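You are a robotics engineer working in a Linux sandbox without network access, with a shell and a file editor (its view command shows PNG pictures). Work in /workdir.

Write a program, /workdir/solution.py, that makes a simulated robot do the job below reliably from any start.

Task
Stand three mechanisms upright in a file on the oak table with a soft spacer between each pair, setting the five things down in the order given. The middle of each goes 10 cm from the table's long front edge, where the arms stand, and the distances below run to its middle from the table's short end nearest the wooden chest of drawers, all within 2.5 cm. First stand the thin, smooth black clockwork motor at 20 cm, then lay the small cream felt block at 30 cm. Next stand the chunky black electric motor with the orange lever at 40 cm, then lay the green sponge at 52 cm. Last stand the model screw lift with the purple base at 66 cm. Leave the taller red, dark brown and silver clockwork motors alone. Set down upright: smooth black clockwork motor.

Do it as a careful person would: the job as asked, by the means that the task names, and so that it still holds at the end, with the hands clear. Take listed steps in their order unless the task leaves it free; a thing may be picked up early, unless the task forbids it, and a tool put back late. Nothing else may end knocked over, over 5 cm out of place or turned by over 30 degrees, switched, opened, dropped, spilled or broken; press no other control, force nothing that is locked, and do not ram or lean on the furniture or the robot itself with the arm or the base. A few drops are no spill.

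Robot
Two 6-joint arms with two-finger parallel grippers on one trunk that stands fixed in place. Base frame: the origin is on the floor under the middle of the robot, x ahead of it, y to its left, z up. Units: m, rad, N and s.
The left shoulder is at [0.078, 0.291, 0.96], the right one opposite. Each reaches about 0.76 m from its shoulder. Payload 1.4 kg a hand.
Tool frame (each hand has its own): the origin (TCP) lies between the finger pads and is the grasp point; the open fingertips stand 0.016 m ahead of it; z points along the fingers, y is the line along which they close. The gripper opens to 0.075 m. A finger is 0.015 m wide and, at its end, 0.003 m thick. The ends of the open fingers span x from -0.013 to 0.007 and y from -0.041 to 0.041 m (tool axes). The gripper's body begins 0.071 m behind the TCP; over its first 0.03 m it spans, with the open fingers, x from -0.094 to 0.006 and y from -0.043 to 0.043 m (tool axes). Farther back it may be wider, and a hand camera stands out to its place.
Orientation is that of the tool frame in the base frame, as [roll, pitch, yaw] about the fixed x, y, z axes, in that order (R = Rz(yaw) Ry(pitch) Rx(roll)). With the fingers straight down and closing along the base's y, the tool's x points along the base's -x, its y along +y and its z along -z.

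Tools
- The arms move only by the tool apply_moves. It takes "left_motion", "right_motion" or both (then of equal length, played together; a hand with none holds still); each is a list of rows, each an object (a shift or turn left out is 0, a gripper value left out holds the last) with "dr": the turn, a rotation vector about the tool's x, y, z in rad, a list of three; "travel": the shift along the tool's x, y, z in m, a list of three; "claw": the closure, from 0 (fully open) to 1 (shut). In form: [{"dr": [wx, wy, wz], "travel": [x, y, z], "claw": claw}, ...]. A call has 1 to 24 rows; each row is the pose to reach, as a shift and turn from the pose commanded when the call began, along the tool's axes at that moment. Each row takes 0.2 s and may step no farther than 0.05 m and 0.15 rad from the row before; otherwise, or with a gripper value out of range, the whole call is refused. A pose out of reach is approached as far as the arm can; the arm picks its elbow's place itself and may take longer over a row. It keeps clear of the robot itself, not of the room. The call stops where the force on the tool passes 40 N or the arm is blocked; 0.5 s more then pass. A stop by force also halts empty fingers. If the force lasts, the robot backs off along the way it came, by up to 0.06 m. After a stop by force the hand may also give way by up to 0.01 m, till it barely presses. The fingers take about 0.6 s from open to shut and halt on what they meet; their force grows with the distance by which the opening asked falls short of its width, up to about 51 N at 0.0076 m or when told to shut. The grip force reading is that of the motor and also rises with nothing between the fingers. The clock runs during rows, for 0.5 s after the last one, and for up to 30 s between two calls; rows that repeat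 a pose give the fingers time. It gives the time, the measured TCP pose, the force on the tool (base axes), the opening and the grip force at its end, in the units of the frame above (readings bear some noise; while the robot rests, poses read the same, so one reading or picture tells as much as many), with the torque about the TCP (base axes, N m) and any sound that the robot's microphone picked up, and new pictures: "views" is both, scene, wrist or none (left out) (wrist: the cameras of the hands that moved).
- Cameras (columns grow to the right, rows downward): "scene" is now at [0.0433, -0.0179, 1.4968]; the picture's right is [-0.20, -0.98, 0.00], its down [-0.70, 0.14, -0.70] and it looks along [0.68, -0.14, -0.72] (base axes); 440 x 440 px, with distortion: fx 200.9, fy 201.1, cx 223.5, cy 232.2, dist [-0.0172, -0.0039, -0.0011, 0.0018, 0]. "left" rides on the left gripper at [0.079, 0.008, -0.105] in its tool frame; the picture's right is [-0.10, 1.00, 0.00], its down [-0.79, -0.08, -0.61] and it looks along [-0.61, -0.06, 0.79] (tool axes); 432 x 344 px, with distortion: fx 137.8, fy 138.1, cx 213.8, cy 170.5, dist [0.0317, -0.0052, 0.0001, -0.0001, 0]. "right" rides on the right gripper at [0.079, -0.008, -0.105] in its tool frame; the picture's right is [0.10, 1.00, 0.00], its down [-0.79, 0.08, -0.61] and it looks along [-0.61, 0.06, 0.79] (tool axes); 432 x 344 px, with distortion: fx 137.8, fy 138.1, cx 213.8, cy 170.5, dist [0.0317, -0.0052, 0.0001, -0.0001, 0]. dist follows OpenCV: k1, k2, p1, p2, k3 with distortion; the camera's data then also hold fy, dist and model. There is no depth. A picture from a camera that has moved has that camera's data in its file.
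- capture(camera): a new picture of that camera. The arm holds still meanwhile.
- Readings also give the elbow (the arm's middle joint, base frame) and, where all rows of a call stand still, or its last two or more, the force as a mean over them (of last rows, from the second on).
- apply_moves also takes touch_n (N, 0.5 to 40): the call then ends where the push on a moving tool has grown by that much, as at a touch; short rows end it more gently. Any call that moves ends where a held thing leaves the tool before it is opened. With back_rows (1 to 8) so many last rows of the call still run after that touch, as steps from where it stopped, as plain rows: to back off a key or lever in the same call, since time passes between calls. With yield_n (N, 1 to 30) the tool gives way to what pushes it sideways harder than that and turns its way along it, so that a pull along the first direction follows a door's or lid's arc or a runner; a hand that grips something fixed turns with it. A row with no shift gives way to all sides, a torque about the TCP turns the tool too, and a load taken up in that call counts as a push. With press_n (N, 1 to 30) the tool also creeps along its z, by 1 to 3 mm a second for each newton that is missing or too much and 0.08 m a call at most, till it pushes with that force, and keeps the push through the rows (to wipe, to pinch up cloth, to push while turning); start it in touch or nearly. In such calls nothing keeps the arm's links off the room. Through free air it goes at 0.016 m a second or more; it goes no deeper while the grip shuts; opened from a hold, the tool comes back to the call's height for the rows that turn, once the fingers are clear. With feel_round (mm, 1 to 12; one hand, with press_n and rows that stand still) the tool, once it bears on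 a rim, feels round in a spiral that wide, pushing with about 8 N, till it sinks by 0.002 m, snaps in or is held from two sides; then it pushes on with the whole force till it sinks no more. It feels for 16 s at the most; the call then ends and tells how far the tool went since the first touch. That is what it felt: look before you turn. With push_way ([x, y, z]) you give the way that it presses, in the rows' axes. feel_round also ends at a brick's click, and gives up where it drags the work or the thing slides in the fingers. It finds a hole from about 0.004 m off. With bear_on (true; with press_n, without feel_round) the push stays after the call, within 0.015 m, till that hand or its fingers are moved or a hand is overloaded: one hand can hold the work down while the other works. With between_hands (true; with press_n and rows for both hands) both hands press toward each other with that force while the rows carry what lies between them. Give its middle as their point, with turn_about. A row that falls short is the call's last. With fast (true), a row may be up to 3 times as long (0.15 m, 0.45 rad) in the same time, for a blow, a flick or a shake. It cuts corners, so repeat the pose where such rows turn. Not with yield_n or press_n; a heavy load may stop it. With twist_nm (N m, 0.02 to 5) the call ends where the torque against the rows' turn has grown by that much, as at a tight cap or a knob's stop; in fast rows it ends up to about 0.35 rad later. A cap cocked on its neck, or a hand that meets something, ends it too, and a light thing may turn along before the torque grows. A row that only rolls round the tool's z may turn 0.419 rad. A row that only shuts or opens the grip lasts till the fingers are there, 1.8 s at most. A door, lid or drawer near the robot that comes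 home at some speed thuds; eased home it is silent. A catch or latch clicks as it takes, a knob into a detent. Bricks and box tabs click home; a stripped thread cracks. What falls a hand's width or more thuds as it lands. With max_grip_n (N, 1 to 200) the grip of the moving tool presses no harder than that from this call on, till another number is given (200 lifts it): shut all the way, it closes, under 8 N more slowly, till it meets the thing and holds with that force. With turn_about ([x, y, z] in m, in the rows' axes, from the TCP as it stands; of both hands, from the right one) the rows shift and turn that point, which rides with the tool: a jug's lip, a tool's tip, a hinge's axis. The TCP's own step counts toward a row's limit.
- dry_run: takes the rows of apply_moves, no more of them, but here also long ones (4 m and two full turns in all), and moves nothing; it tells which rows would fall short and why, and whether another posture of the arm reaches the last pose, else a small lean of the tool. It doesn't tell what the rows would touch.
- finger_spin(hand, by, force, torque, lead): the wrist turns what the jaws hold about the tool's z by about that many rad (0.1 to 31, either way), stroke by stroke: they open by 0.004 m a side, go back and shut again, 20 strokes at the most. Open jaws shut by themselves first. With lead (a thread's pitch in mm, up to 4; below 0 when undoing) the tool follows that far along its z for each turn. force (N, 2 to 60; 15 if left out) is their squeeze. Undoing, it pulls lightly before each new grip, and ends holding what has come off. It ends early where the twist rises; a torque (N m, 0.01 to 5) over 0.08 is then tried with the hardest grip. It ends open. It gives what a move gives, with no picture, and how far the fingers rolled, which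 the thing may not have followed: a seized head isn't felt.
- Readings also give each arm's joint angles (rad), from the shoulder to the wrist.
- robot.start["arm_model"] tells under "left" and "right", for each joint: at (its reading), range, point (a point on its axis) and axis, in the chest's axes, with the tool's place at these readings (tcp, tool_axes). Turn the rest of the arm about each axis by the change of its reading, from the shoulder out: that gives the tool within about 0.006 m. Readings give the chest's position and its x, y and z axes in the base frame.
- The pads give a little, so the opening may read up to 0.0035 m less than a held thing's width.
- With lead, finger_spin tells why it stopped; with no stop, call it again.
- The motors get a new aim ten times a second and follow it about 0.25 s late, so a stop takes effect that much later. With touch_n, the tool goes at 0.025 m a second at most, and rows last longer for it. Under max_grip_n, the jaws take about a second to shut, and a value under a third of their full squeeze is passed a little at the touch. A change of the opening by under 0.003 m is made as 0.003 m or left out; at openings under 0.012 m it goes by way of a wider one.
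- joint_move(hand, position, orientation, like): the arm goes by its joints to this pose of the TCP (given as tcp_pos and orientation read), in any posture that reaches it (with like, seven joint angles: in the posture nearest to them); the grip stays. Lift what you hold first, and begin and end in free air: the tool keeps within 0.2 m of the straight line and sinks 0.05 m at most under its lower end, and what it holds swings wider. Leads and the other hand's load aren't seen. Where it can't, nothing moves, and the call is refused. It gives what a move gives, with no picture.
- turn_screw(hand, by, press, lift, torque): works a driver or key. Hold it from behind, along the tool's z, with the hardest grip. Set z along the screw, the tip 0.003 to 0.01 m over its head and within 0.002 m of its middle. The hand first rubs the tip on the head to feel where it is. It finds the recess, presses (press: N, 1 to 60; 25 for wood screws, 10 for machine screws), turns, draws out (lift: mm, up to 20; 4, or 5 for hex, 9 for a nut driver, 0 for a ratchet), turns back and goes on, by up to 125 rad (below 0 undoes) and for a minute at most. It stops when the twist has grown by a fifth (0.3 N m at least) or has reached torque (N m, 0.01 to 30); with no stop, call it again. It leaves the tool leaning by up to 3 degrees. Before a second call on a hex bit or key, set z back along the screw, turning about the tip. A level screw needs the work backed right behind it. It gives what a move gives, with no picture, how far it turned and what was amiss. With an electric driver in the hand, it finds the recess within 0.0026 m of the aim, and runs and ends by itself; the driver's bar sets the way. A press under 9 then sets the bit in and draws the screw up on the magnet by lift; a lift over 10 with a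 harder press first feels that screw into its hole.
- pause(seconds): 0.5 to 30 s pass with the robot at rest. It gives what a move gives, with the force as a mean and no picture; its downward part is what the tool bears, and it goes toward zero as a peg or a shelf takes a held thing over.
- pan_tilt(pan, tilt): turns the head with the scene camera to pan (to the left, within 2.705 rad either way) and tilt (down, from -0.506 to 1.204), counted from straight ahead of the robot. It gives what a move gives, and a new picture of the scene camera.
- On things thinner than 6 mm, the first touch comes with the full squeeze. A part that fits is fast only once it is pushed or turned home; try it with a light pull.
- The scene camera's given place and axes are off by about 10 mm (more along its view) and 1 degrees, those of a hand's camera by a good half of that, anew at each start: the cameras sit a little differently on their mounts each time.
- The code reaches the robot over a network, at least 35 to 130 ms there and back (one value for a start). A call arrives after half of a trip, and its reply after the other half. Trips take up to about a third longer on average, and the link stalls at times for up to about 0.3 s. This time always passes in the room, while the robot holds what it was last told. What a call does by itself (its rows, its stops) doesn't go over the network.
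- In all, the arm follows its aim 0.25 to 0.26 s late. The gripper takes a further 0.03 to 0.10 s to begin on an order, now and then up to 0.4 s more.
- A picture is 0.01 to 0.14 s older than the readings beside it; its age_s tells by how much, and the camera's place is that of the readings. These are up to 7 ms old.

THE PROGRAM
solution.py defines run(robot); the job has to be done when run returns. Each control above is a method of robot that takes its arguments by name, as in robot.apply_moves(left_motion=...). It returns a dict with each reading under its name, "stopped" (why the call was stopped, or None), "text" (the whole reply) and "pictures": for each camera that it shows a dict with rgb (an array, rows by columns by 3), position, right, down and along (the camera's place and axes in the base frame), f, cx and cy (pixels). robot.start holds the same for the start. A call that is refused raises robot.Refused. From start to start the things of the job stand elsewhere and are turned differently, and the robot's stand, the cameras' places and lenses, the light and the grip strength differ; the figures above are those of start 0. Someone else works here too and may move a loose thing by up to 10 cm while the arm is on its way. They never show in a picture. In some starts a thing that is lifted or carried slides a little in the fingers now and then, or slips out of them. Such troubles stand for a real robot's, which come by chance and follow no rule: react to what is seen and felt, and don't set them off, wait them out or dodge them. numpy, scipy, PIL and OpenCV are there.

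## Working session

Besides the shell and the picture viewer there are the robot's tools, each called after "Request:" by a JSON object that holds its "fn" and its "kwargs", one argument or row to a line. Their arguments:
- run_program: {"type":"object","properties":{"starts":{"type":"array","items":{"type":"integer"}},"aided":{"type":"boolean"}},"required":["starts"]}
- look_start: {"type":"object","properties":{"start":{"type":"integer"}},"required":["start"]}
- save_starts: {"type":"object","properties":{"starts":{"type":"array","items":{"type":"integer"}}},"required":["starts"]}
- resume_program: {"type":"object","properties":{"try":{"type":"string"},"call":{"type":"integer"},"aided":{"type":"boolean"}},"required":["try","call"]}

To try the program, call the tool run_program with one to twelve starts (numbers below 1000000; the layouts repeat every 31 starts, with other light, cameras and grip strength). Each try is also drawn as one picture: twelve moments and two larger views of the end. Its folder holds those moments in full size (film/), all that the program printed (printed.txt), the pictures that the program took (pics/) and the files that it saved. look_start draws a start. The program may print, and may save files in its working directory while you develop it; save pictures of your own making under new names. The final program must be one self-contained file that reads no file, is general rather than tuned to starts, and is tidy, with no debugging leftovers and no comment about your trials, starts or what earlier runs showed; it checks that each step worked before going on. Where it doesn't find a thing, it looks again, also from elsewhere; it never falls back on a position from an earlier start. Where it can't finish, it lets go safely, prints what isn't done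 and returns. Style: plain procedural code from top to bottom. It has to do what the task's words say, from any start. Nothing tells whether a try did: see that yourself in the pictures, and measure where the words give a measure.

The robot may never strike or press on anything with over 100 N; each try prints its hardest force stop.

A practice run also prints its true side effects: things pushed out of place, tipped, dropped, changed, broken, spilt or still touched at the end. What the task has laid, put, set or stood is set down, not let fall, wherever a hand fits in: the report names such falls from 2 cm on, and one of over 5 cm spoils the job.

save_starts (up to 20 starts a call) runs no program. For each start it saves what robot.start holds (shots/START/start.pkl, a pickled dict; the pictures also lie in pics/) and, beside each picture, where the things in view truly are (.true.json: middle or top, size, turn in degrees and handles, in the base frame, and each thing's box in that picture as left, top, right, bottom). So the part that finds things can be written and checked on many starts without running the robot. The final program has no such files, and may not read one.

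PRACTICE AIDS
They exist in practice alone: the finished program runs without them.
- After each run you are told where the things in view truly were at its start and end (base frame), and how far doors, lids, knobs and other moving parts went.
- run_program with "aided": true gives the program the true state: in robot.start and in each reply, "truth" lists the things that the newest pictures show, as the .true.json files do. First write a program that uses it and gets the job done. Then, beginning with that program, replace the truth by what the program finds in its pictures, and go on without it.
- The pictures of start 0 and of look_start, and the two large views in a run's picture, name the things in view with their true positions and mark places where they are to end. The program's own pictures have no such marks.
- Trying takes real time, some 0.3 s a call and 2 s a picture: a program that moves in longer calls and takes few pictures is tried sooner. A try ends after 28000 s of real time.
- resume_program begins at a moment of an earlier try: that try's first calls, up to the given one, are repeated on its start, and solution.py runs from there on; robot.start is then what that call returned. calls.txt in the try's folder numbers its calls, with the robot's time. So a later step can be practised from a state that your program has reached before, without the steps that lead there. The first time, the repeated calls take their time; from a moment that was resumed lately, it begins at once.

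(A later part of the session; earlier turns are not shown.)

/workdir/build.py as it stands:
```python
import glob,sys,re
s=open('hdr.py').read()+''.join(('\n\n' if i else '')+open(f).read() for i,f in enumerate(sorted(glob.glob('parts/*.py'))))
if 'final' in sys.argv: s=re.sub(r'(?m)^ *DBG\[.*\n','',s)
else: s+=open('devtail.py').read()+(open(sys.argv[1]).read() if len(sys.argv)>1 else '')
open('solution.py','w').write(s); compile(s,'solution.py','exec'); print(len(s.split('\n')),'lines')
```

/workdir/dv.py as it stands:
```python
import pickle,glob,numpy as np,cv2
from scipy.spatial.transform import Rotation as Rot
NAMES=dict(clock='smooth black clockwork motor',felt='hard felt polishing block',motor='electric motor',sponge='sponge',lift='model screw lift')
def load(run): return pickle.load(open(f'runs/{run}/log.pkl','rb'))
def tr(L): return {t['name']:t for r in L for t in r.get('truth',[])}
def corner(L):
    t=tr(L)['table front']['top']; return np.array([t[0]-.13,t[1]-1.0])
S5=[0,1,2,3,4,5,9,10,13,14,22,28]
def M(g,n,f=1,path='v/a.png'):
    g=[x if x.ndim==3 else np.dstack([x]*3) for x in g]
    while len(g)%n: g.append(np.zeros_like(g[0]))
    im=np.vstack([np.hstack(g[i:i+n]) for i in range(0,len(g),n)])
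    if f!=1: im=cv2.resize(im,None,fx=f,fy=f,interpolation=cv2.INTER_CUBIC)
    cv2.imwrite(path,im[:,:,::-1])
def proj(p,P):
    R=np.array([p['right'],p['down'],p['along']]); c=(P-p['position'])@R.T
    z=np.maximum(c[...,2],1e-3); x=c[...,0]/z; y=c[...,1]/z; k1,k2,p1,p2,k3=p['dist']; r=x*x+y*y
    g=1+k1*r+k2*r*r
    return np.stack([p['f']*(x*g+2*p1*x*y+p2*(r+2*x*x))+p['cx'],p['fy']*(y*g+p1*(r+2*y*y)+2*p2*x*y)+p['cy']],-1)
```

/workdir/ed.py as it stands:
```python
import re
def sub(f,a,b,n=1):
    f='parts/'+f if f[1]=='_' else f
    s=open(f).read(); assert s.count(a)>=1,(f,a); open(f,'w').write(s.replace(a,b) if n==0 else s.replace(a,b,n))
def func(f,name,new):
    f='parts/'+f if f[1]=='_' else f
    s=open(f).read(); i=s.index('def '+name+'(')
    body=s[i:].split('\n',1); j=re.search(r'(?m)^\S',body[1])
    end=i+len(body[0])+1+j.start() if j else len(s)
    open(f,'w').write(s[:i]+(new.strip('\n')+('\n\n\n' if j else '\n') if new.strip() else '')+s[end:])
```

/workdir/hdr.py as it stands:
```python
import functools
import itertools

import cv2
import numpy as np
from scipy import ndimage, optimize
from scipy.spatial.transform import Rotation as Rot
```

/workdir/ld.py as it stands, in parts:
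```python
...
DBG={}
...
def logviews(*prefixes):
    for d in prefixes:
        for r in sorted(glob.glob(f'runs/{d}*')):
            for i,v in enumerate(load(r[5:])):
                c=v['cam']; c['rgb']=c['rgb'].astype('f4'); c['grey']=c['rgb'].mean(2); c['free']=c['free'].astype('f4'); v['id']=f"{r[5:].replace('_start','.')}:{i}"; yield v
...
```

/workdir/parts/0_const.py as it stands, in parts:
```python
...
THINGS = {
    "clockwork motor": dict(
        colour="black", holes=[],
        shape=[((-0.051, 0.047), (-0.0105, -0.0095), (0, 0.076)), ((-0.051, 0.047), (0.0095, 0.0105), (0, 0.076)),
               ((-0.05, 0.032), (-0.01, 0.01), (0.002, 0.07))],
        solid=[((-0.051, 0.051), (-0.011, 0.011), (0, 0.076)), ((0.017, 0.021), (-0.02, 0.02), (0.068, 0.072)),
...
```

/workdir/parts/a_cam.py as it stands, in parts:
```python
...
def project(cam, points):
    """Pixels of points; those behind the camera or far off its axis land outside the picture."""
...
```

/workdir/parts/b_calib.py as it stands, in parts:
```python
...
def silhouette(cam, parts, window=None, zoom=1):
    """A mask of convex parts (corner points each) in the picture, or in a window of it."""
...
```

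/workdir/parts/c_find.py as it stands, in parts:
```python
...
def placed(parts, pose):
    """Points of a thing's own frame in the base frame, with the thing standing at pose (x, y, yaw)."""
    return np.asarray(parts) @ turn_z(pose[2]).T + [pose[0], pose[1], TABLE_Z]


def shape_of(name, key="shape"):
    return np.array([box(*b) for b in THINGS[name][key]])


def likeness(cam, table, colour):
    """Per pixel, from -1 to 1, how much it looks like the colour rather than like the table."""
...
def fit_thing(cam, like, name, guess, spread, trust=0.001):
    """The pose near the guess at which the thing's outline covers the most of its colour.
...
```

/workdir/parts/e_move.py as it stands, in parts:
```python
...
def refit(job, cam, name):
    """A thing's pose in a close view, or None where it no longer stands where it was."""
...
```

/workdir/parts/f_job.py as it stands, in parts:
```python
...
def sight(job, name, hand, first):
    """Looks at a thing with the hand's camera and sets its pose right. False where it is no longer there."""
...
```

View /workdir/runs/014_start7/film.png

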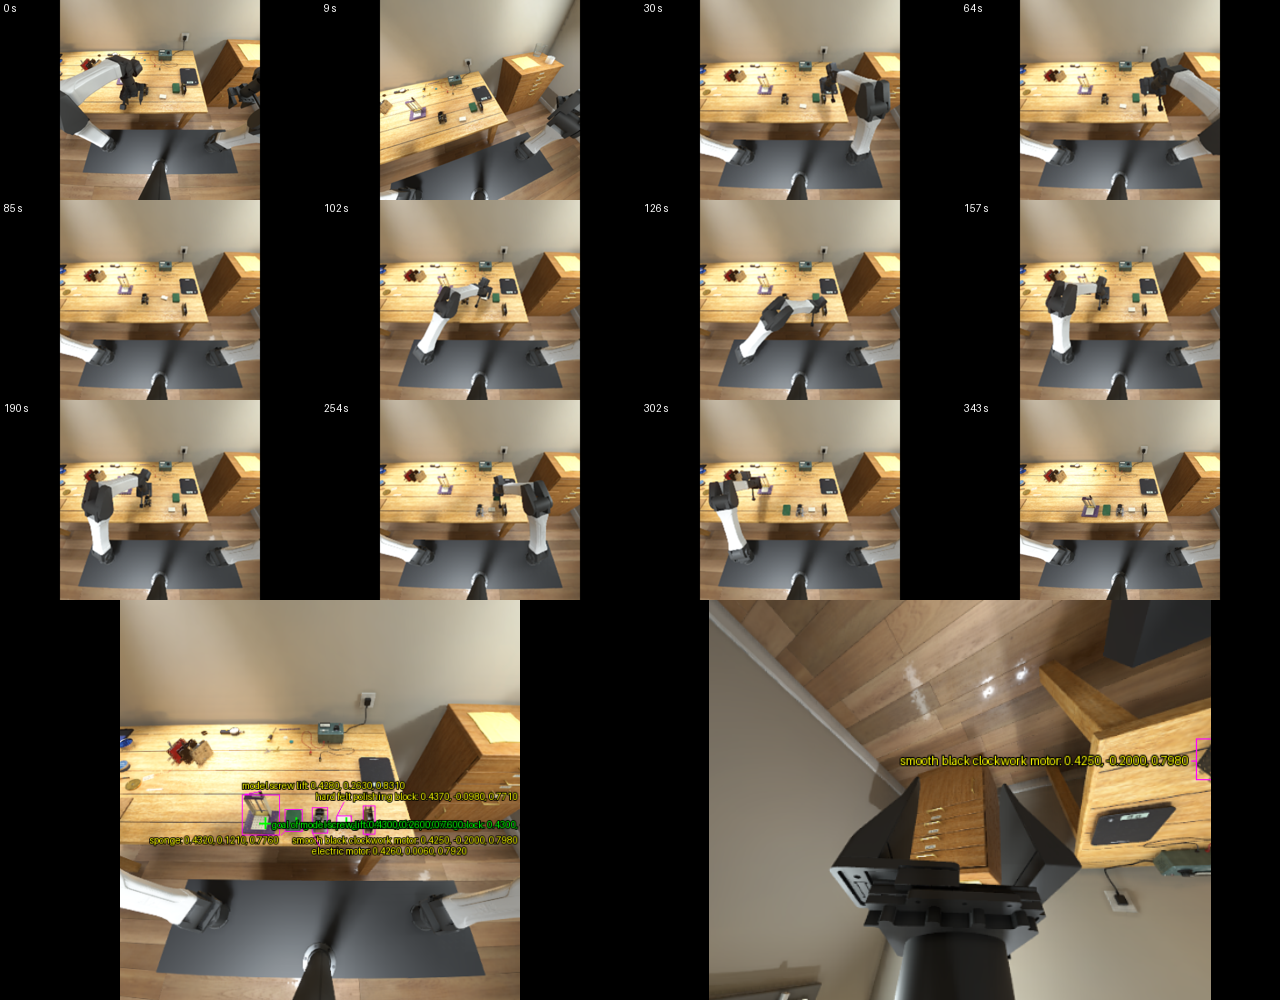

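```bash
cd /workdir && grep -n -A28 'take c52' runs/014_start7/out.txt | head -5; sed -n '/^plan electric/,/^plan sponge/p' runs/014_start7/out.txt | cut -c1-190
```

```text
32: take c52 felt block False held None pad[0 0 21]
33-   s53 [476 -22 874] miss[-2 2 -9] trim[0 0 0][0.0 0.0 0.0] rot[0.9 1.0 -0.3] F[ 1  0 -2] w75.0 
34-   s54 [455 -6 1010] miss[-1 -1 -11] trim[0 0 0][0.0 0.0 0.0] rot[0.8 1.0 -0.3] F[-1  1 -2] w75.0 
35-survey c57 t85 screw[348 764]-0/0.60 scale[392 114]-1/0.90 spong[236 256]-0/0.90 clock[96 200]0/0.69 elect[216 550]0/0.74 felt [237 365]68/0.78 
36-plan felt block 1s cost 6 left pad[0 0 21] turn/tilt[-90.0 40.0] open75 h12 stops [('[100 300]', 90)]
plan electric motor 0s cost 3 left pad[-19 0 58] turn/tilt[0.0 30.0] open65 h12 stops [('[100 400]', 0)]
   s97 [529 150 922] miss[0 0 -4] trim[0 0 0][0.0 0.0 0.0] rot[0.0 0.7 -0.0] F[ 5 -2  0] w65.0 
   s99 [529 150 882] miss[0 -0 -2] trim[-1 1 -7][0.4 0.7 0.1] rot[-0.1 0.3 -0.2] F[ 0 -1  2] w65.0 
  view7 c100 left err[2 1 -3][1.1 0.7 1.6] n113 
  refit electric motor d[2 0][0.4] match 0.82 shown 1.00 
   s101 [530 150 853] miss[0 -1 0] trim[-1 1 -7][0.4 0.7 0.1] rot[-0.1 0.2 -0.2] F[ 1 -1  2] w65.0 
  view8 c102 left err[1 1 -2][1.1 0.7 1.5] n105 
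  refit electric motor d[-2 -1][0.0] match 0.82 shown 1.00 
   s103 [530 149 853] miss[-0 -0 -1] trim[-1 1 -7][0.4 0.7 0.1] rot[-0.2 0.3 -0.3] F[0 1 1] w65.0 
   s106 [530 149 818] miss[-2 1 -5] trim[-2 2 -3][0.4 0.3 0.3] rot[0.3 0.5 -0.0] F[-1  0  0] w65.0 
 take c107 electric motor True held 0.0374 pad[-21 0 53]
   s112 [528 149 825] miss[-9 3 -6] trim[15 -3 28][-0.8 -4.6 0.2] rot[0.8 2.1 -0.2] F[ 1  0 -8] w37.4 
  STOPPED 113 stopped in row 8 (left hand): the held thing left the tool; the commanded pose is now the measured one
   s113 [410 -0 825] miss[81 80 22] trim[15 -3 28][-0.8 -4.6 0.2] rot[-0.6 -3.9 -0.0] F[0 0 0] w0.0 FAIL
 carry c113 False w 0.0
   s116 [491 80 912] miss[-4 -1 -13] trim[7 -2 14][-0.5 -2.0 0.1] rot[0.2 2.4 -0.2] F[-4  1 -1] w65.1 
   s117 [491 80 952] miss[-1 -1 -15] trim[7 -2 14][-0.5 -2.0 0.1] rot[0.3 2.6 0.0] F[-4  2 -2] w65.1 
   s118 [491 80 1010] miss[4 -2 -10] trim[7 -2 14][-0.5 -2.0 0.1] rot[0.1 2.1 0.1] F[-10   7  -6] w65.1 
survey c121 t179 screw[348 764]0/0.59 scale[390 115]-1/0.89 spong[236 256]-0/0.90 clock[96 200]0/0.70 elect[188 523]3/0.77 felt [107 303]90/0.69 
plan electric motor 0s cost 3 left pad[-19 0 58] turn/tilt[0.0 25.0] open65 h12 stops [('[100 400]', 0)]
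   s124 [499 121 922] miss[-1 -1 -7] trim[0 0 0][0.0 0.0 0.0] rot[0.2 1.2 -0.5] F[ 8 -4  2] w65.0 
   s126 [499 121 882] miss[0 0 0] trim[-0 2 -5][0.4 0.2 0.3] rot[0.1 -0.1 0.1] F[-1  1  2] w65.0 
  view9 c127 left err[2 0 -2][1.4 0.6 1.4] n153 
  refit electric motor d[5 -1][0.9] match 0.83 shown 1.00 
   s129 [502 121 853] miss[1 0 -1] trim[-1 1 -7][0.4 0.5 0.6] rot[0.1 -0.3 -0.1] F[-1 -1  2] w65.0 
  view10 c130 left err[1 1 -2][1.3 0.7 1.3] n159 
  refit electric motor d[2 -0][-0.1] match 0.83 shown 1.00 
   s131 [502 121 853] miss[1 0 -1] trim[-1 1 -7][0.4 0.5 0.6] rot[0.1 -0.3 -0.2] F[0 0 1] w65.0 
   s132 [502 121 818] miss[1 -1 -1] trim[-1 1 -7][0.4 0.5 0.6] rot[0.0 0.1 0.4] F[0 0 1] w65.0 
 take c133 electric motor True held 0.0374 pad[-18 0 57]
   s138 [503 121 829] miss[-7 2 -4] trim[12 -5 25][-1.4 -4.0 -0.1] rot[0.5 1.5 -0.2] F[ 4 -3 -5] w37.4 
   s139 [412 -0 829] miss[-3 7 1] trim[12 -5 25][-1.4 -4.0 -0.1] rot[0.6 0.3 -0.6] F[-1  2 -6] w37.4 
   s142 [412 -0 825] miss[-0 0 1] trim[16 -10 18][-2.1 -4.1 0.6] rot[0.2 -0.0 0.1] F[-4  3 -4] w37.4 
 carry c142 True w 0.0374
   s143 [412 -0 826] miss[-3 3 -9] trim[0 0 -9][0.0 0.0 0.0] rot[0.5 0.7 -0.1] F[1 0 1] w37.4 
   s144 [412 -0 817] miss[-3 3 -0] trim[0 0 -9][0.0 0.0 0.0] rot[0.5 0.7 -0.1] F[ 1 -1  5] w37.4 
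   s145 [409 3 816] miss[-1 0 0] trim[0 0 -4][0.0 0.0 0.0] rot[0.1 0.3 -0.1] F[ 4 -3  4] w37.4 
   s148 [408 3 881] miss[0 1 -3] trim[1 -1 8][-0.5 -0.7 0.2] rot[0.2 0.3 0.2] F[ 1  0 -2] w65.4 
   s149 [408 3 921] miss[1 -0 1] trim[1 -1 8][-0.5 -0.7 0.2] rot[0.1 0.1 0.2] F[ 0  1 -2] w65.4 
   s150 [408 3 1010] miss[1 1 11] trim[1 -1 8][-0.5 -0.7 0.2] rot[-0.9 -0.9 0.2] F[-4  6 -4] w65.4 
survey c153 t227 screw[348 764]0/0.59 scale[391 115]-1/0.89 spong[236 256]-0/0.91 clock[96 200]0/0.68 elect[99 405]-3/0.67 felt [107 303]91/0.70 
plan sponge 3s cost 11 right pad[0 0 26] turn/tilt[0.0 40.0] open75 h42 stops [('[210 520]', 29), ('[100 520]', 0)]
```

```bash
cd /workdir && sed -n '/take c56/,/^plan electric/p' runs/014_start8/out.txt | cut -c1-190
```

```text
 take c56 felt block False held None pad[0 0 21]
   s57 [408 28 873] miss[-1 -2 -9] trim[0 0 0][0.0 0.0 0.0] rot[-0.5 0.8 -0.0] F[ 1  0 -2] w67.9 
   s58 [408 28 1010] miss[-0 -0 1] trim[0 0 0][0.0 0.0 0.0] rot[0.4 0.0 0.1] F[-3 -6 -4] w67.9 
survey c61 t87 screw[379 718]0/0.67 scale[388 114]0/0.90 spong[241 321]1/0.97 clock[99 198]1/0.63 elect[143 537]1/0.74 felt [183 460]-10/0.82 
plan felt block 0s cost 8 right pad[0 0 21] turn/tilt[90.0 40.0] open75 h12 stops [('[100 300]', -90)]
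   s64 [463 61 875] miss[2 -1 7] trim[0 0 0][0.0 0.0 0.0] rot[0.5 -0.8 -0.2] F[-4 -3  1] w75.0 
   s66 [463 61 835] miss[0 -1 -0] trim[-2 0 -6][-0.3 0.5 0.1] rot[0.0 -0.1 -0.1] F[-1 -1  3] w75.0 
  view5 c67 right err[-2 6 5][1.7 -1.7 -1.1] n135 
  refit felt block d[1 -2][-1.0] match 0.68 shown 1.00 
   s68 [464 61 811] miss[1 0 1] trim[-2 0 -6][-0.3 0.5 0.1] rot[-0.0 -0.1 0.5] F[0 0 0] w75.0 
  view6 c69 right err[-2 7 5][1.7 -1.7 -1.0] n122 
  refit felt block d[-5 -14][-4.2] match 0.39 shown 1.00 
   s71 [459 47 811] miss[-1 -0 -2] trim[2 -0 5][0.3 -0.5 -0.5] rot[-0.1 0.2 0.0] F[ 1  1 -2] w75.0 
   s73 [459 47 781] miss[1 0 2] trim[-1 -1 -5][-0.3 0.2 -0.3] rot[0.1 -0.3 -0.1] F[ 0 -1  1] w75.0 
 take c74 felt block True held 0.0595 pad[0 0 23]
   s77 [459 47 795] miss[-1 -1 -0] trim[3 2 9][0.6 -0.7 -0.1] rot[-0.3 0.2 -0.1] F[ 3  0 -3] w59.5 
   s78 [380 -99 795] miss[4 2 7] trim[3 2 9][0.6 -0.7 -0.1] rot[0.6 -0.6 0.2] F[ 2  1 -2] w58.9 
   s81 [380 -99 791] miss[4 1 6] trim[-1 -1 -5][-0.2 0.4 -0.2] rot[0.6 -1.3 -0.2] F[-3 -2  5] w58.9 
 carry c81 True w 0.0589
   s82 [380 -99 797] miss[4 1 -0] trim[0 0 -9][0.0 0.0 0.0] rot[0.6 -1.3 -0.2] F[-3 -2  4] w58.9 
   s83 [380 -99 797] miss[6 1 -1] trim[0 0 -13][0.0 0.0 0.0] rot[0.6 -1.7 -0.3] F[-4 -3  6] w58.9 
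   s84 [387 -98 796] miss[1 0 1] trim[0 0 -4][0.0 0.0 0.0] rot[0.4 -0.9 -0.2] F[-2 -1  2] w58.9 
   s87 [388 -97 851] miss[0 1 1] trim[1 2 5][0.6 -0.5 0.2] rot[0.3 -0.2 0.2] F[ 1  1 -1] w74.8 
   s88 [388 -97 891] miss[-1 1 -2] trim[1 2 5][0.6 -0.5 0.2] rot[0.2 -0.1 0.2] F[ 1  1 -2] w74.8 
   s89 [388 -97 1010] miss[1 0 -2] trim[1 2 5][0.6 -0.5 0.2] rot[0.1 0.0 0.2] F[ 0 -1 -2] w74.8 
survey c92 t135 screw[378 718]-1/0.67 scale[388 114]0/0.90 spong[241 321]1/0.97 clock[99 198]1/0.63 elect[143 537]1/0.73 felt [121 300]-91/0.80 
plan felt block 0s cost 4 right pad[0 0 21] turn/tilt[90.0 25.0] open75 h12 stops [('[100 300]', -90)]
   s95 [402 -99 875] miss[2 2 6] trim[0 0 0][0.0 0.0 0.0] rot[0.6 -0.3 -0.1] F[1 1 2] w74.8 
   s97 [402 -99 835] miss[-1 0 0] trim[-1 -1 -5][-0.5 0.1 -0.0] rot[0.0 0.2 -0.0] F[-1  0  2] w74.8 
  view7 c98 right err[-2 5 5][1.9 -2.3 -1.4] n98 
  refit felt block d[-0 0][2.0] match 0.85 shown 1.00 
   s99 [402 -99 810] miss[1 -1 0] trim[-1 -1 -5][-0.5 0.1 -0.0] rot[-0.4 -0.2 -0.5] F[0 0 2] w74.8 
  view8 c100 right err[-1 5 4][1.4 -2.8 -1.8] n66 
  refit felt block d[-1 -0][1.6] match 0.78 shown 1.00 
   s101 [402 -99 810] miss[-0 -0 -2] trim[-1 -1 -5][-0.5 0.1 -0.0] rot[-0.3 0.1 -0.2] F[-1  1  1] w74.8 
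   s102 [402 -99 781] miss[0 0 -1] trim[-1 -1 -5][-0.5 0.1 -0.0] rot[-0.2 -0.1 -0.2] F[-1  1  2] w74.8 
 take c103 felt block True held 0.0598 pad[0 0 20]
   s106 [402 -99 792] miss[-1 -0 -0] trim[3 1 7][0.5 -0.7 0.1] rot[-0.2 0.2 -0.2] F[ 1  1 -2] w59.8 
   s107 [380 -99 792] miss[2 1 3] trim[3 1 7][0.5 -0.7 0.1] rot[0.2 0.0 0.4] F[ 5  4 -2] w59.8 
   s110 [380 -99 788] miss[0 0 1] trim[0 -1 -2][-0.1 -0.1 -0.4] rot[0.2 -0.1 -0.0] F[-1 -1  2] w59.8 
 carry c110 True w 0.0598
   s111 [380 -99 788] miss[1 1 -5] trim[0 0 -9][0.0 0.0 0.0] rot[0.3 -0.2 -0.1] F[0 0 1] w59.8 
   s112 [380 -99 783] miss[1 0 -5] trim[0 0 -9][0.0 0.0 0.0] rot[0.3 -0.1 -0.1] F[0 1 2] w59.8 
   s113 [380 -99 778] miss[1 1 -0] trim[0 0 -9][0.0 0.0 0.0] rot[0.3 -0.2 -0.1] F[ 0 -1  5] w59.8 
   s114 [382 -98 778] miss[0 -0 0] trim[0 0 -4][0.0 0.0 0.0] rot[0.3 -0.2 -0.1] F[-3 -2  3] w59.8 
   s117 [383 -97 831] miss[-0 -0 -1] trim[2 2 6][0.3 -0.6 0.1] rot[-0.1 0.4 0.1] F[ 0 -1 -3] w74.8 
   s118 [383 -97 871] miss[-0 -1 -1] trim[2 2 6][0.3 -0.6 0.1] rot[-0.1 0.4 0.1] F[-1 -2 -3] w74.8 
   s119 [383 -97 1010] miss[1 1 2] trim[2 2 6][0.3 -0.6 0.1] rot[0.2 -0.0 0.2] F[-1 -2 -2] w74.8 
survey c122 t177 screw[379 718]-0/0.67 scale[388 114]0/0.90 spong[241 321]1/0.97 clock[99 198]1/0.63 elect[143 537]1/0.73 felt [103 298]-91/0.81 
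plan electric motor 0s cost 3 left pad[-19 0 58] turn/tilt[0.0 25.0] open65 h12 stops [('[100 400]', 0)]
```

```bash
cd /workdir && cat sv.py && python sv.py 014_start8 5 6
```

```text
# sv.py run i j k ... : hand views with fit and likeness
from ld import *
import sys
ims=[]; run=None
for a in sys.argv[1:]:
    if 'start' in a: L=load(a); continue
    v=L[int(a)]; cam=dict(v['cam']); cam['rgb']=cam['rgb'].astype('f4'); cam['grey']=cam['rgb'].mean(2); cam['free']=cam['free'].astype('f4')
    name=v.get('name'); im=cam['rgb'].astype('u1').copy(); like=likeness(cam,v['table'],THINGS[name]['colour'])*cam['free'] if name else cam['free']
    b=np.dstack([((like+1)*127).astype('u1')]*3)
    if name: wire(b,cam,placed(shape_of(name)[:2],v['poses'][name]),1,col=(0,200,255)); wire(b,cam,placed(shape_of(name)[:2],v['found']),1,col=(255,0,0))
    for u in project(cam,table_marks(v['table'],100)[:,:3]): cv2.circle(im,tuple(int(round(a)) for a in u),0,(0,0,255),-1)
    ims.append(np.vstack([x[:250,56:376][::-1,::-1] for x in(im,b)]))
M(ims,min(len(ims),5))
```

View /workdir/v/a.png

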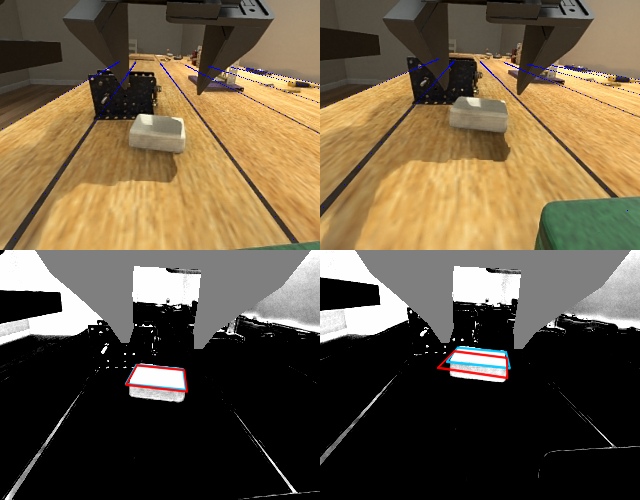

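```bash
cd /workdir && cat t_refit.py; cat ld.py; ls runs | tr '\n' ' '
```

```text
from ld import *
import sys
for d in sys.argv[2:]:
  for r in sorted(glob.glob(f'runs/{d}*')):
    o=[]
    for i,v in enumerate(load(r[5:])):
        if sys.argv[1] not in v.get('name',''): continue
        cam=dict(v['cam']); cam['rgb']=cam['rgb'].astype('f4'); cam['grey']=cam['rgb'].mean(2); cam['free']=cam['free'].astype('f4')
        refit(dict(poses=v['poses'],table=v['table']),cam,v['name']); e,m,s=DBG['fit']; o.append(f'{i}:{e[0]*1000:.0f},{e[1]*1000:.0f},{e[2]*57:.0f} {m:.2f}'+(f'/{s:.1f}' if s<.95 else ''))
    print(r[5:],' | '.join(o))
from dv import *
DBG={}
for f in ['hdr.py']+sorted(glob.glob('parts/*.py')): exec(compile(open(f).read(),f,'exec'))
np.set_printoptions(precision=4,suppress=True,linewidth=170)
def toolpose(r,h): return np.array(r[h+'_tcp_pos']),Rot.from_euler('xyz',r[h+'_orientation']).as_matrix()
LONG=dict(clock='clockwork motor',felt='felt block',motor='electric motor',sponge='sponge',lift='screw lift')
def tpose(t,n):
    if 'corners' in t:
        c=np.array(t['corners']); d=c[0]-c[3]; y=np.arctan2(d[1],d[0])
    else: y=np.radians(t.get('yaw',0)+(90 if n=='lift' else 0))
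    return np.array([t['centre'][0],t['centre'][1],y])
def wire(im,cam,parts,f,off=(0,0),col=(0,255,255)):
    for b in parts:
        uv=(project(cam,b)-off+.5)*f-.5
        for i in range(8):
            for k in(1,2,4):
                if not i&k: cv2.line(im,tuple(int(a*4) for a in uv[i]),tuple(int(a*4) for a in uv[i|k]),col,1,cv2.LINE_AA,2)
def handcam(r,h,m,table,guess=np.zeros(6),span=8):
    p,R=toolpose(r,h); cam=camera_of(r['pictures'][h]); cam.update(p=p+R@m[0],R=m[1]@R.T)
    cam['free']=1-cv2.dilate(silhouette(cam,hand_parts(r[h+'_grip_width'])[:-3]@R.T+p),np.ones((5,5),'u1')).astype('f4')
    v,n=fit_hand_view(cam,p,table,guess,span); return shifted(cam,v,p),v,n
def views():
    for v in pickle.load(open('views.pkl','rb')):
        c=v['cam']; c['rgb']=c['rgb'].astype('f4'); c['grey']=c['rgb'].mean(2); c['free']=c['free'].astype('f4'); yield v
def logviews(*prefixes):
    for d in prefixes:
        for r in sorted(glob.glob(f'runs/{d}*')):
            for i,v in enumerate(load(r[5:])):
                c=v['cam']; c['rgb']=c['rgb'].astype('f4'); c['grey']=c['rgb'].mean(2); c['free']=c['free'].astype('f4'); v['id']=f"{r[5:].replace('_start','.')}:{i}"; yield v
def woodtop(cam,table):
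    depth, along = np.meshgrid(np.linspace(0.02, 0.55, 40), np.linspace(0.02, 1.0, 60))
    uv = project(cam, on_table(table, depth, along)); uv = uv[sample(cam["free"], uv) > 0.5]
    return np.percentile(np.stack([sample(cam["rgb"][..., i], uv) for i in range(3)], -1).reshape(-1, 3), 60, axis=0)
002_start1 004_start6 005_start0 005_start1 005_start10 005_start13 005_start14 005_start2 005_start22 005_start28 005_start3 005_start4 005_start5 005_start9 006_start6 007_start4 008_start4 008_start6 009_start4 009_start6 010_start4 011_start4 012_start4 012_start6 013_start0 013_start1 013_start2 013_start3 013_start5 013_start6 014_start11 014_start12 014_start14 014_start5 014_start7 014_start8 
```

```bash
cd /workdir && cat > t_felt.py <<'E'
from ld import *
import sys
top=THINGS['felt block']['shape']; ims=[]
for v in logviews(*sys.argv[1:]):
    if v.get('name')!='felt block': continue
    o=v['id']+f" h{(v['cam']['p'][2]-.76)*1000:.0f}"
    for sh in (top,[((-0.03, 0.03), (-0.02, 0.02), (0.002, 0.022))]):
        THINGS['felt block']['shape']=sh
        refit(dict(poses=v['poses'],table=v['table']),v['cam'],v['name']); e,m,s=DBG['fit']; o+=f' | {e[0]*1000:4.0f},{e[1]*1000:4.0f},{e[2]*57:3.0f} {m:.2f}'
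    print(o)
    cam=v['cam']; uv=project(cam,placed([0,0,.01],v['poses']['felt block'])).astype(int); like=likeness(cam,v['table'],'cream')*cam['free']
    b=np.dstack([((like+1)*127).astype('u1')]*3); y0=max(uv[1]-40,0); x0=max(uv[0]-55,0)
    im=np.vstack([cv2.resize(x[y0:y0+80,x0:x0+110][::-1,::-1],(110,80)) for x in (cam['rgb'].astype('u1'),b)]); cv2.putText(im,v['id'],(2,10),0,.35,(255,0,0)); ims.append(im)
M(ims,10)
E
python t_felt.py 012 013 014
```

```text
012.4:5 h120 |   20,  13, -0 -0.00 |   18,  10, -1 -1.00
012.4:6 h119 |    1,  -6, -2 0.91 |    7, -18, -2 0.53
012.4:7 h94 |   -1,  -1, -0 0.91 |    7, -16,  0 0.50
012.4:8 h126 |   11,   2, -0 0.95 |   20,   2,  0 0.48
012.6:5 h92 |    1,   4,  1 0.84 |    1,   6, -0 0.26
012.6:6 h62 |   -0,   0, -1 0.78 |   -1,   0, -1 0.78
012.6:7 h91 |   22,  -0,  2 0.77 |   25,   0, -0 -0.13
012.6:8 h130 |   -3,   0, -0 0.89 |    0,   0,  1 0.50
012.6:9 h106 |   -0,   0,  1 0.78 |    5,   1,  0 0.32
012.6:10 h131 |    3,  -0, -1 0.88 |    7,  -0, -0 0.48
013.0:4 h128 |    1,   0, -1 0.81 |   16,  -2,  0 0.43
013.0:5 h107 |    0,   1, -0 0.78 |   17,  -2, -0 0.36
013.1:4 h128 |    0,  -2,  1 0.80 |   12,   1,  1 0.58
013.1:5 h106 |    0,   0, -0 0.74 |   17,   4, -0 0.52
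013.2:4 h123 |   -3,   1, -1 0.82 |   14,   2, -2 0.59
013.2:5 h103 |   -2,   2,  1 0.76 |   18,   3, -1 0.51
013.3:4 h111 |   -2,  -2,  1 0.86 |    5,  -2, -0 0.37
013.3:5 h91 |   -2,  -0,  0 0.83 |    5,   0, -0 0.29
013.5:4 h103 |    2,   4,  2 0.78 |    3,   5, -1 0.49
013.5:5 h84 |   -2,   0, -2 0.73 |   -2,   0, -1 0.73
013.6:4 h88 |    1,   3, -0 0.84 |    1,   4, -0 0.35
013.6:5 h62 |   -1,   1, -2 0.76 |   -0,   1, -1 0.76
014.11:4 h122 |   -2,  -1,  1 0.85 |    4,   0, -0 0.48
014.11:5 h101 |   -1,  -0,  0 0.84 |    6,   1, -1 0.40
014.12:5 h74 |   -1,  -8, -2 0.67 |    2,   1,  1 0.63
014.12:6 h54 |   -3,  -4, -2 0.69 |    3,   7, -2 0.26
014.14:4 h102 |   -0,   1, -1 0.77 |   17,   3, -1 0.44
014.14:5 h79 |   -0,   0,  1 0.74 |   20,   1, -0 0.28
014.5:4 h93 |    1,   3,  0 0.75 |    3,   5, -1 0.60
014.5:5 h66 |    1,   1, -1 0.61 |    1,   1,  0 0.61
014.7:4 h116 |   23,  -4,  0 -0.00 |   21,  -5,  1 -1.00
014.7:5 h105 |    1,   1,  1 0.83 |   17,  -6,  0 0.27
014.7:6 h84 |   -0,   0, -0 0.81 |   18,  -7,  1 0.15
014.8:4 h117 |   34,  27,  1 0.08 |   32,  22,  4 -0.57
014.8:5 h109 |    1,  -2, -1 0.68 |    2,   6, -1 0.73
014.8:6 h83 |   -5, -14, -4 0.39 |    1,   7, -0 0.75
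014.8:7 h140 |   -0,   0,  2 0.85 |    4,   0,  1 0.50
014.8:8 h113 |   -1,  -0,  2 0.78 |    4,  -1,  0 0.51
```

View /workdir/v/a.png

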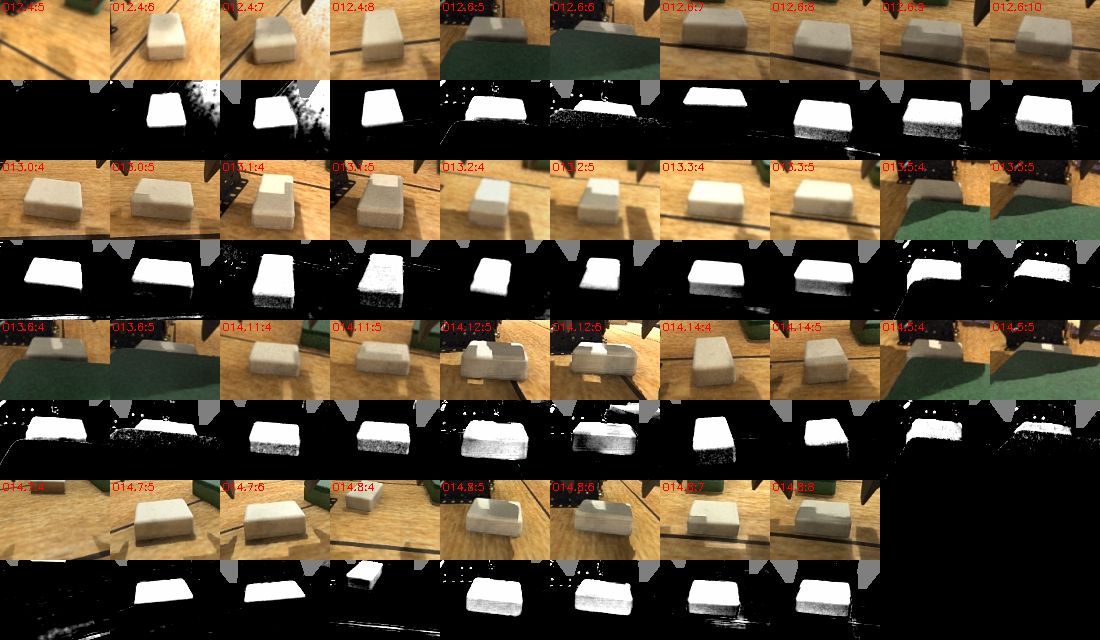

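```bash
cd /workdir && python - <<'E'
from ed import *
func('c_find.py','fit_thing','''def fit_thing(cam, like, name, guess, spread, trust=0.001):
    """The pose near the guess at which the thing's outline covers the most of its colour.

    Also returns how well it matches there (up to 1) and how much of the outline is in sight."""
    shape, holes = shape_of(name), shape_of(name, "holes")
    pale = THINGS[name]["colour"] == "cream"      # the sides of a pale thing may or may not show its colour
    body = shape_of(name, "solid") if pale else shape
    uv = project(cam, placed(shape, guess)).reshape(-1, 2)
    extent = min(np.ptp(uv, axis=0).max(), 300)
    limit = cam["grey"].shape[::-1]
    low = np.clip(uv.min(axis=0) - 0.6 * extent, 0, limit).astype(int)
    high = np.clip(uv.max(axis=0) + 0.6 * extent, 0, limit).astype(int)
    if (high - low).min() < 8:
        return np.array(guess, float), 0.0, 0.0
    window, zoom = (*low, *high), int(np.clip(160 // extent, 1, 5))
    crop, grey = (cv2.resize(image[low[1]:high[1], low[0]:high[0]], None, fx=zoom, fy=zoom)
                  for image in (like, cam["grey"]))
    gains = np.maximum(crop, 0)

    def mask_of(parts, pose):
        return silhouette(cam, placed(parts, pose), window, zoom)

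    def outline(pose):
        return mask_of(shape, pose) & ~mask_of(holes, pose) if len(holes) else mask_of(shape, pose)

    def total(image, mask):
        return cv2.mean(image, mask)[0] * cv2.countNonZero(mask)

    def cost(v):
        pose = guess + v * spread
        mask = outline(pose)
        sides = total(gains, mask_of(body, pose) & ~mask) if pale else 0.0
        return trust * area * (v @ v) - total(crop, mask) - 0.7 * sides

    v, area = np.zeros(3), cv2.countNonZero(outline(guess))
    for size in (1.0, -0.5, 0.25):
        v = optimize.minimize(cost, v, method="Nelder-Mead", options=dict(
            initial_simplex=v + size * np.vstack([np.zeros(3), np.eye(3)]), xatol=0.03, fatol=np.inf)).x
    pose = guess + v * spread
    whole, inner = mask_of(body, pose), outline(pose) > 0
    gap, width = (np.ones((2 * int(n * zoom) + 1,) * 2, np.uint8) for n in (1, 1.5 + 0.08 * extent))
    ring = cv2.dilate(whole, width) > cv2.dilate(whole, gap)
    shown = np.count_nonzero(crop[inner])
    match = crop[inner].sum() / max(shown, 1) - gains[ring].sum() / max(ring.sum(), 1)
    if pale and (whole > inner).sum() > 0.1 * inner.sum() > 0:     # glare is as bright, but has no shaded side
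        match *= np.clip((0.95 - np.percentile(grey[whole > inner], 35) / np.median(grey[inner])) / 0.12, 0, 1)
    return pose, match, shown / max(inner.sum(), 1)
''')
E
python t_refit.py felt 012 013 014; python t_scene.py
```

```text
012_start4 5:20,13,-0 -0.00 | 6:1,-6,-2 0.91 | 7:-0,-1,0 0.92 | 8:11,2,-0 0.95
012_start6 5:1,5,-1 0.86 | 6:-0,0,-1 0.78/0.8 | 7:22,-0,1 0.77 | 8:-3,0,0 0.89 | 9:-0,0,1 0.77 | 10:3,-0,-0 0.87
013_start0 4:1,0,-0 0.81 | 5:0,1,0 0.79
013_start1 4:0,-2,1 0.80 | 5:1,0,-0 0.75
013_start2 4:-3,1,-2 0.82 | 5:-1,2,0 0.77
013_start3 4:-1,-2,0 0.86 | 5:-1,-0,1 0.84
013_start5 4:2,5,0 0.82 | 5:-2,1,-3 0.73
013_start6 4:1,4,-1 0.86 | 5:-1,1,-2 0.76/0.8
014_start11 4:-1,-1,0 0.86 | 5:-1,0,1 0.85
014_start12 5:-0,-5,-0 0.85 | 6:-0,-2,1 0.75
014_start14 4:-0,1,-0 0.77 | 5:-0,-0,-1 0.74
014_start5 4:2,4,-0 0.77 | 5:1,1,-1 0.61/0.6
014_start7 4:23,-4,0 -0.00 | 5:1,1,0 0.83 | 6:-0,1,-1 0.80
014_start8 4:34,27,1 0.11 | 5:1,1,-1 0.90 | 6:-1,1,-2 0.71 | 7:0,0,1 0.86 | 8:-1,-0,1 0.81
 0 2.0s |   1  -0  -1 0.57 |   0   0   1 0.64 |   3   1   1 0.72 |   2  -1  -1 0.82 |   2   1   0 0.70 [0.39 0.11 0.  ] 0.85
 1 1.9s |   3  -1  -1 0.45 |   1   0   0 0.73 |   1   0   1 0.66 |   2   0   0 0.88 |   3   2  -0 0.64 [0.39 0.11 0.  ] 0.87
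 2 2.1s |   1  -1  -1 0.51 |   4  -1  -2 0.81 |   0   2  -1 0.68 |   2   1  -0 0.81 |   1   2  -0 0.75 [ 0.39  0.11 -0.  ] 0.88
 3 2.0s |   2  -1   0 0.68 |   2  -1  -1 0.77 |   1   1  -1 0.83 |   1  -0   1 0.93 |   3   1   0 0.54 [ 0.39  0.11 -0.  ] 0.86
 4 2.0s |   1  -0  -0 0.62 |  -0  -1   1 0.81 |   2   1   0 0.66 |   3  -0  -0 0.85 |   5   1  -0 0.61 [0.39 0.11 0.  ] 0.88
 5 2.1s |  -5   0  -1 0.52 |   1  -0   1 0.72 |  -2   0   1 0.78 |   0   2   0 0.91 |   4   1   0 0.63 [0.39 0.11 0.01] 0.9
 9 2.2s |   1   0  -0 0.67 |   1   0   1 0.68 |   0   1  -0 0.77 |   1   0   1 0.92 |   1   2  -0 0.61 [0.39 0.11 0.  ] 0.89
10 2.0s |   4  -1  -1 0.72 |   1   1  -3 0.64 |  -3   1   1 0.85 |   3   0  -0 0.77 |   5   2  -1 0.63 [0.39 0.11 0.  ] 0.85
13 2.2s |   3  -1  -0 0.65 |  -0  -0  -1 0.60 |  -1   1  -0 0.75 |   1  -1   1 0.90 |   3   1  -1 0.61 [0.39 0.11 0.  ] 0.79
14 2.0s |  -1   0  -1 0.56 |  -0   0   2 0.79 |   3   2   0 0.75 |  -1   2   0 0.95 |   5   2  -1 0.70 [ 0.39  0.11 -0.  ] 0.9
22 2.1s |   4  -0  -0 0.64 |   1   1  -1 0.76 |   2   2   0 0.62 |  -2  -0   2 0.90 |   3   2  -0 0.54 [ 0.39  0.11 -0.01] 0.83
28 2.1s |   3  -0  -0 0.54 |   2   1  -1 0.65 |  -1   3   1 0.75 |   5   1   1 0.81 |   5   3  -1 0.54 [0.39 0.11 0.01] 0.8
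clock [ 1.4282 -0.1251 -0.4976] [2.3731 0.4054 0.4633]
felt [ 0.8483  0.0991 -0.1794] [1.1163 0.8222 1.5111]
motor [0.5401 0.9989 0.2843] [1.9086 0.6067 0.5961]
sponge [1.609  0.0474 0.3726] [1.8162 0.8318 0.8749]
lift [ 3.1208  1.8008 -0.2292] [1.3014 0.6644 0.5258]
```

```bash
cd /workdir && python build.py && cp solution.py sol_015.py
```

```text
1128 lines
```

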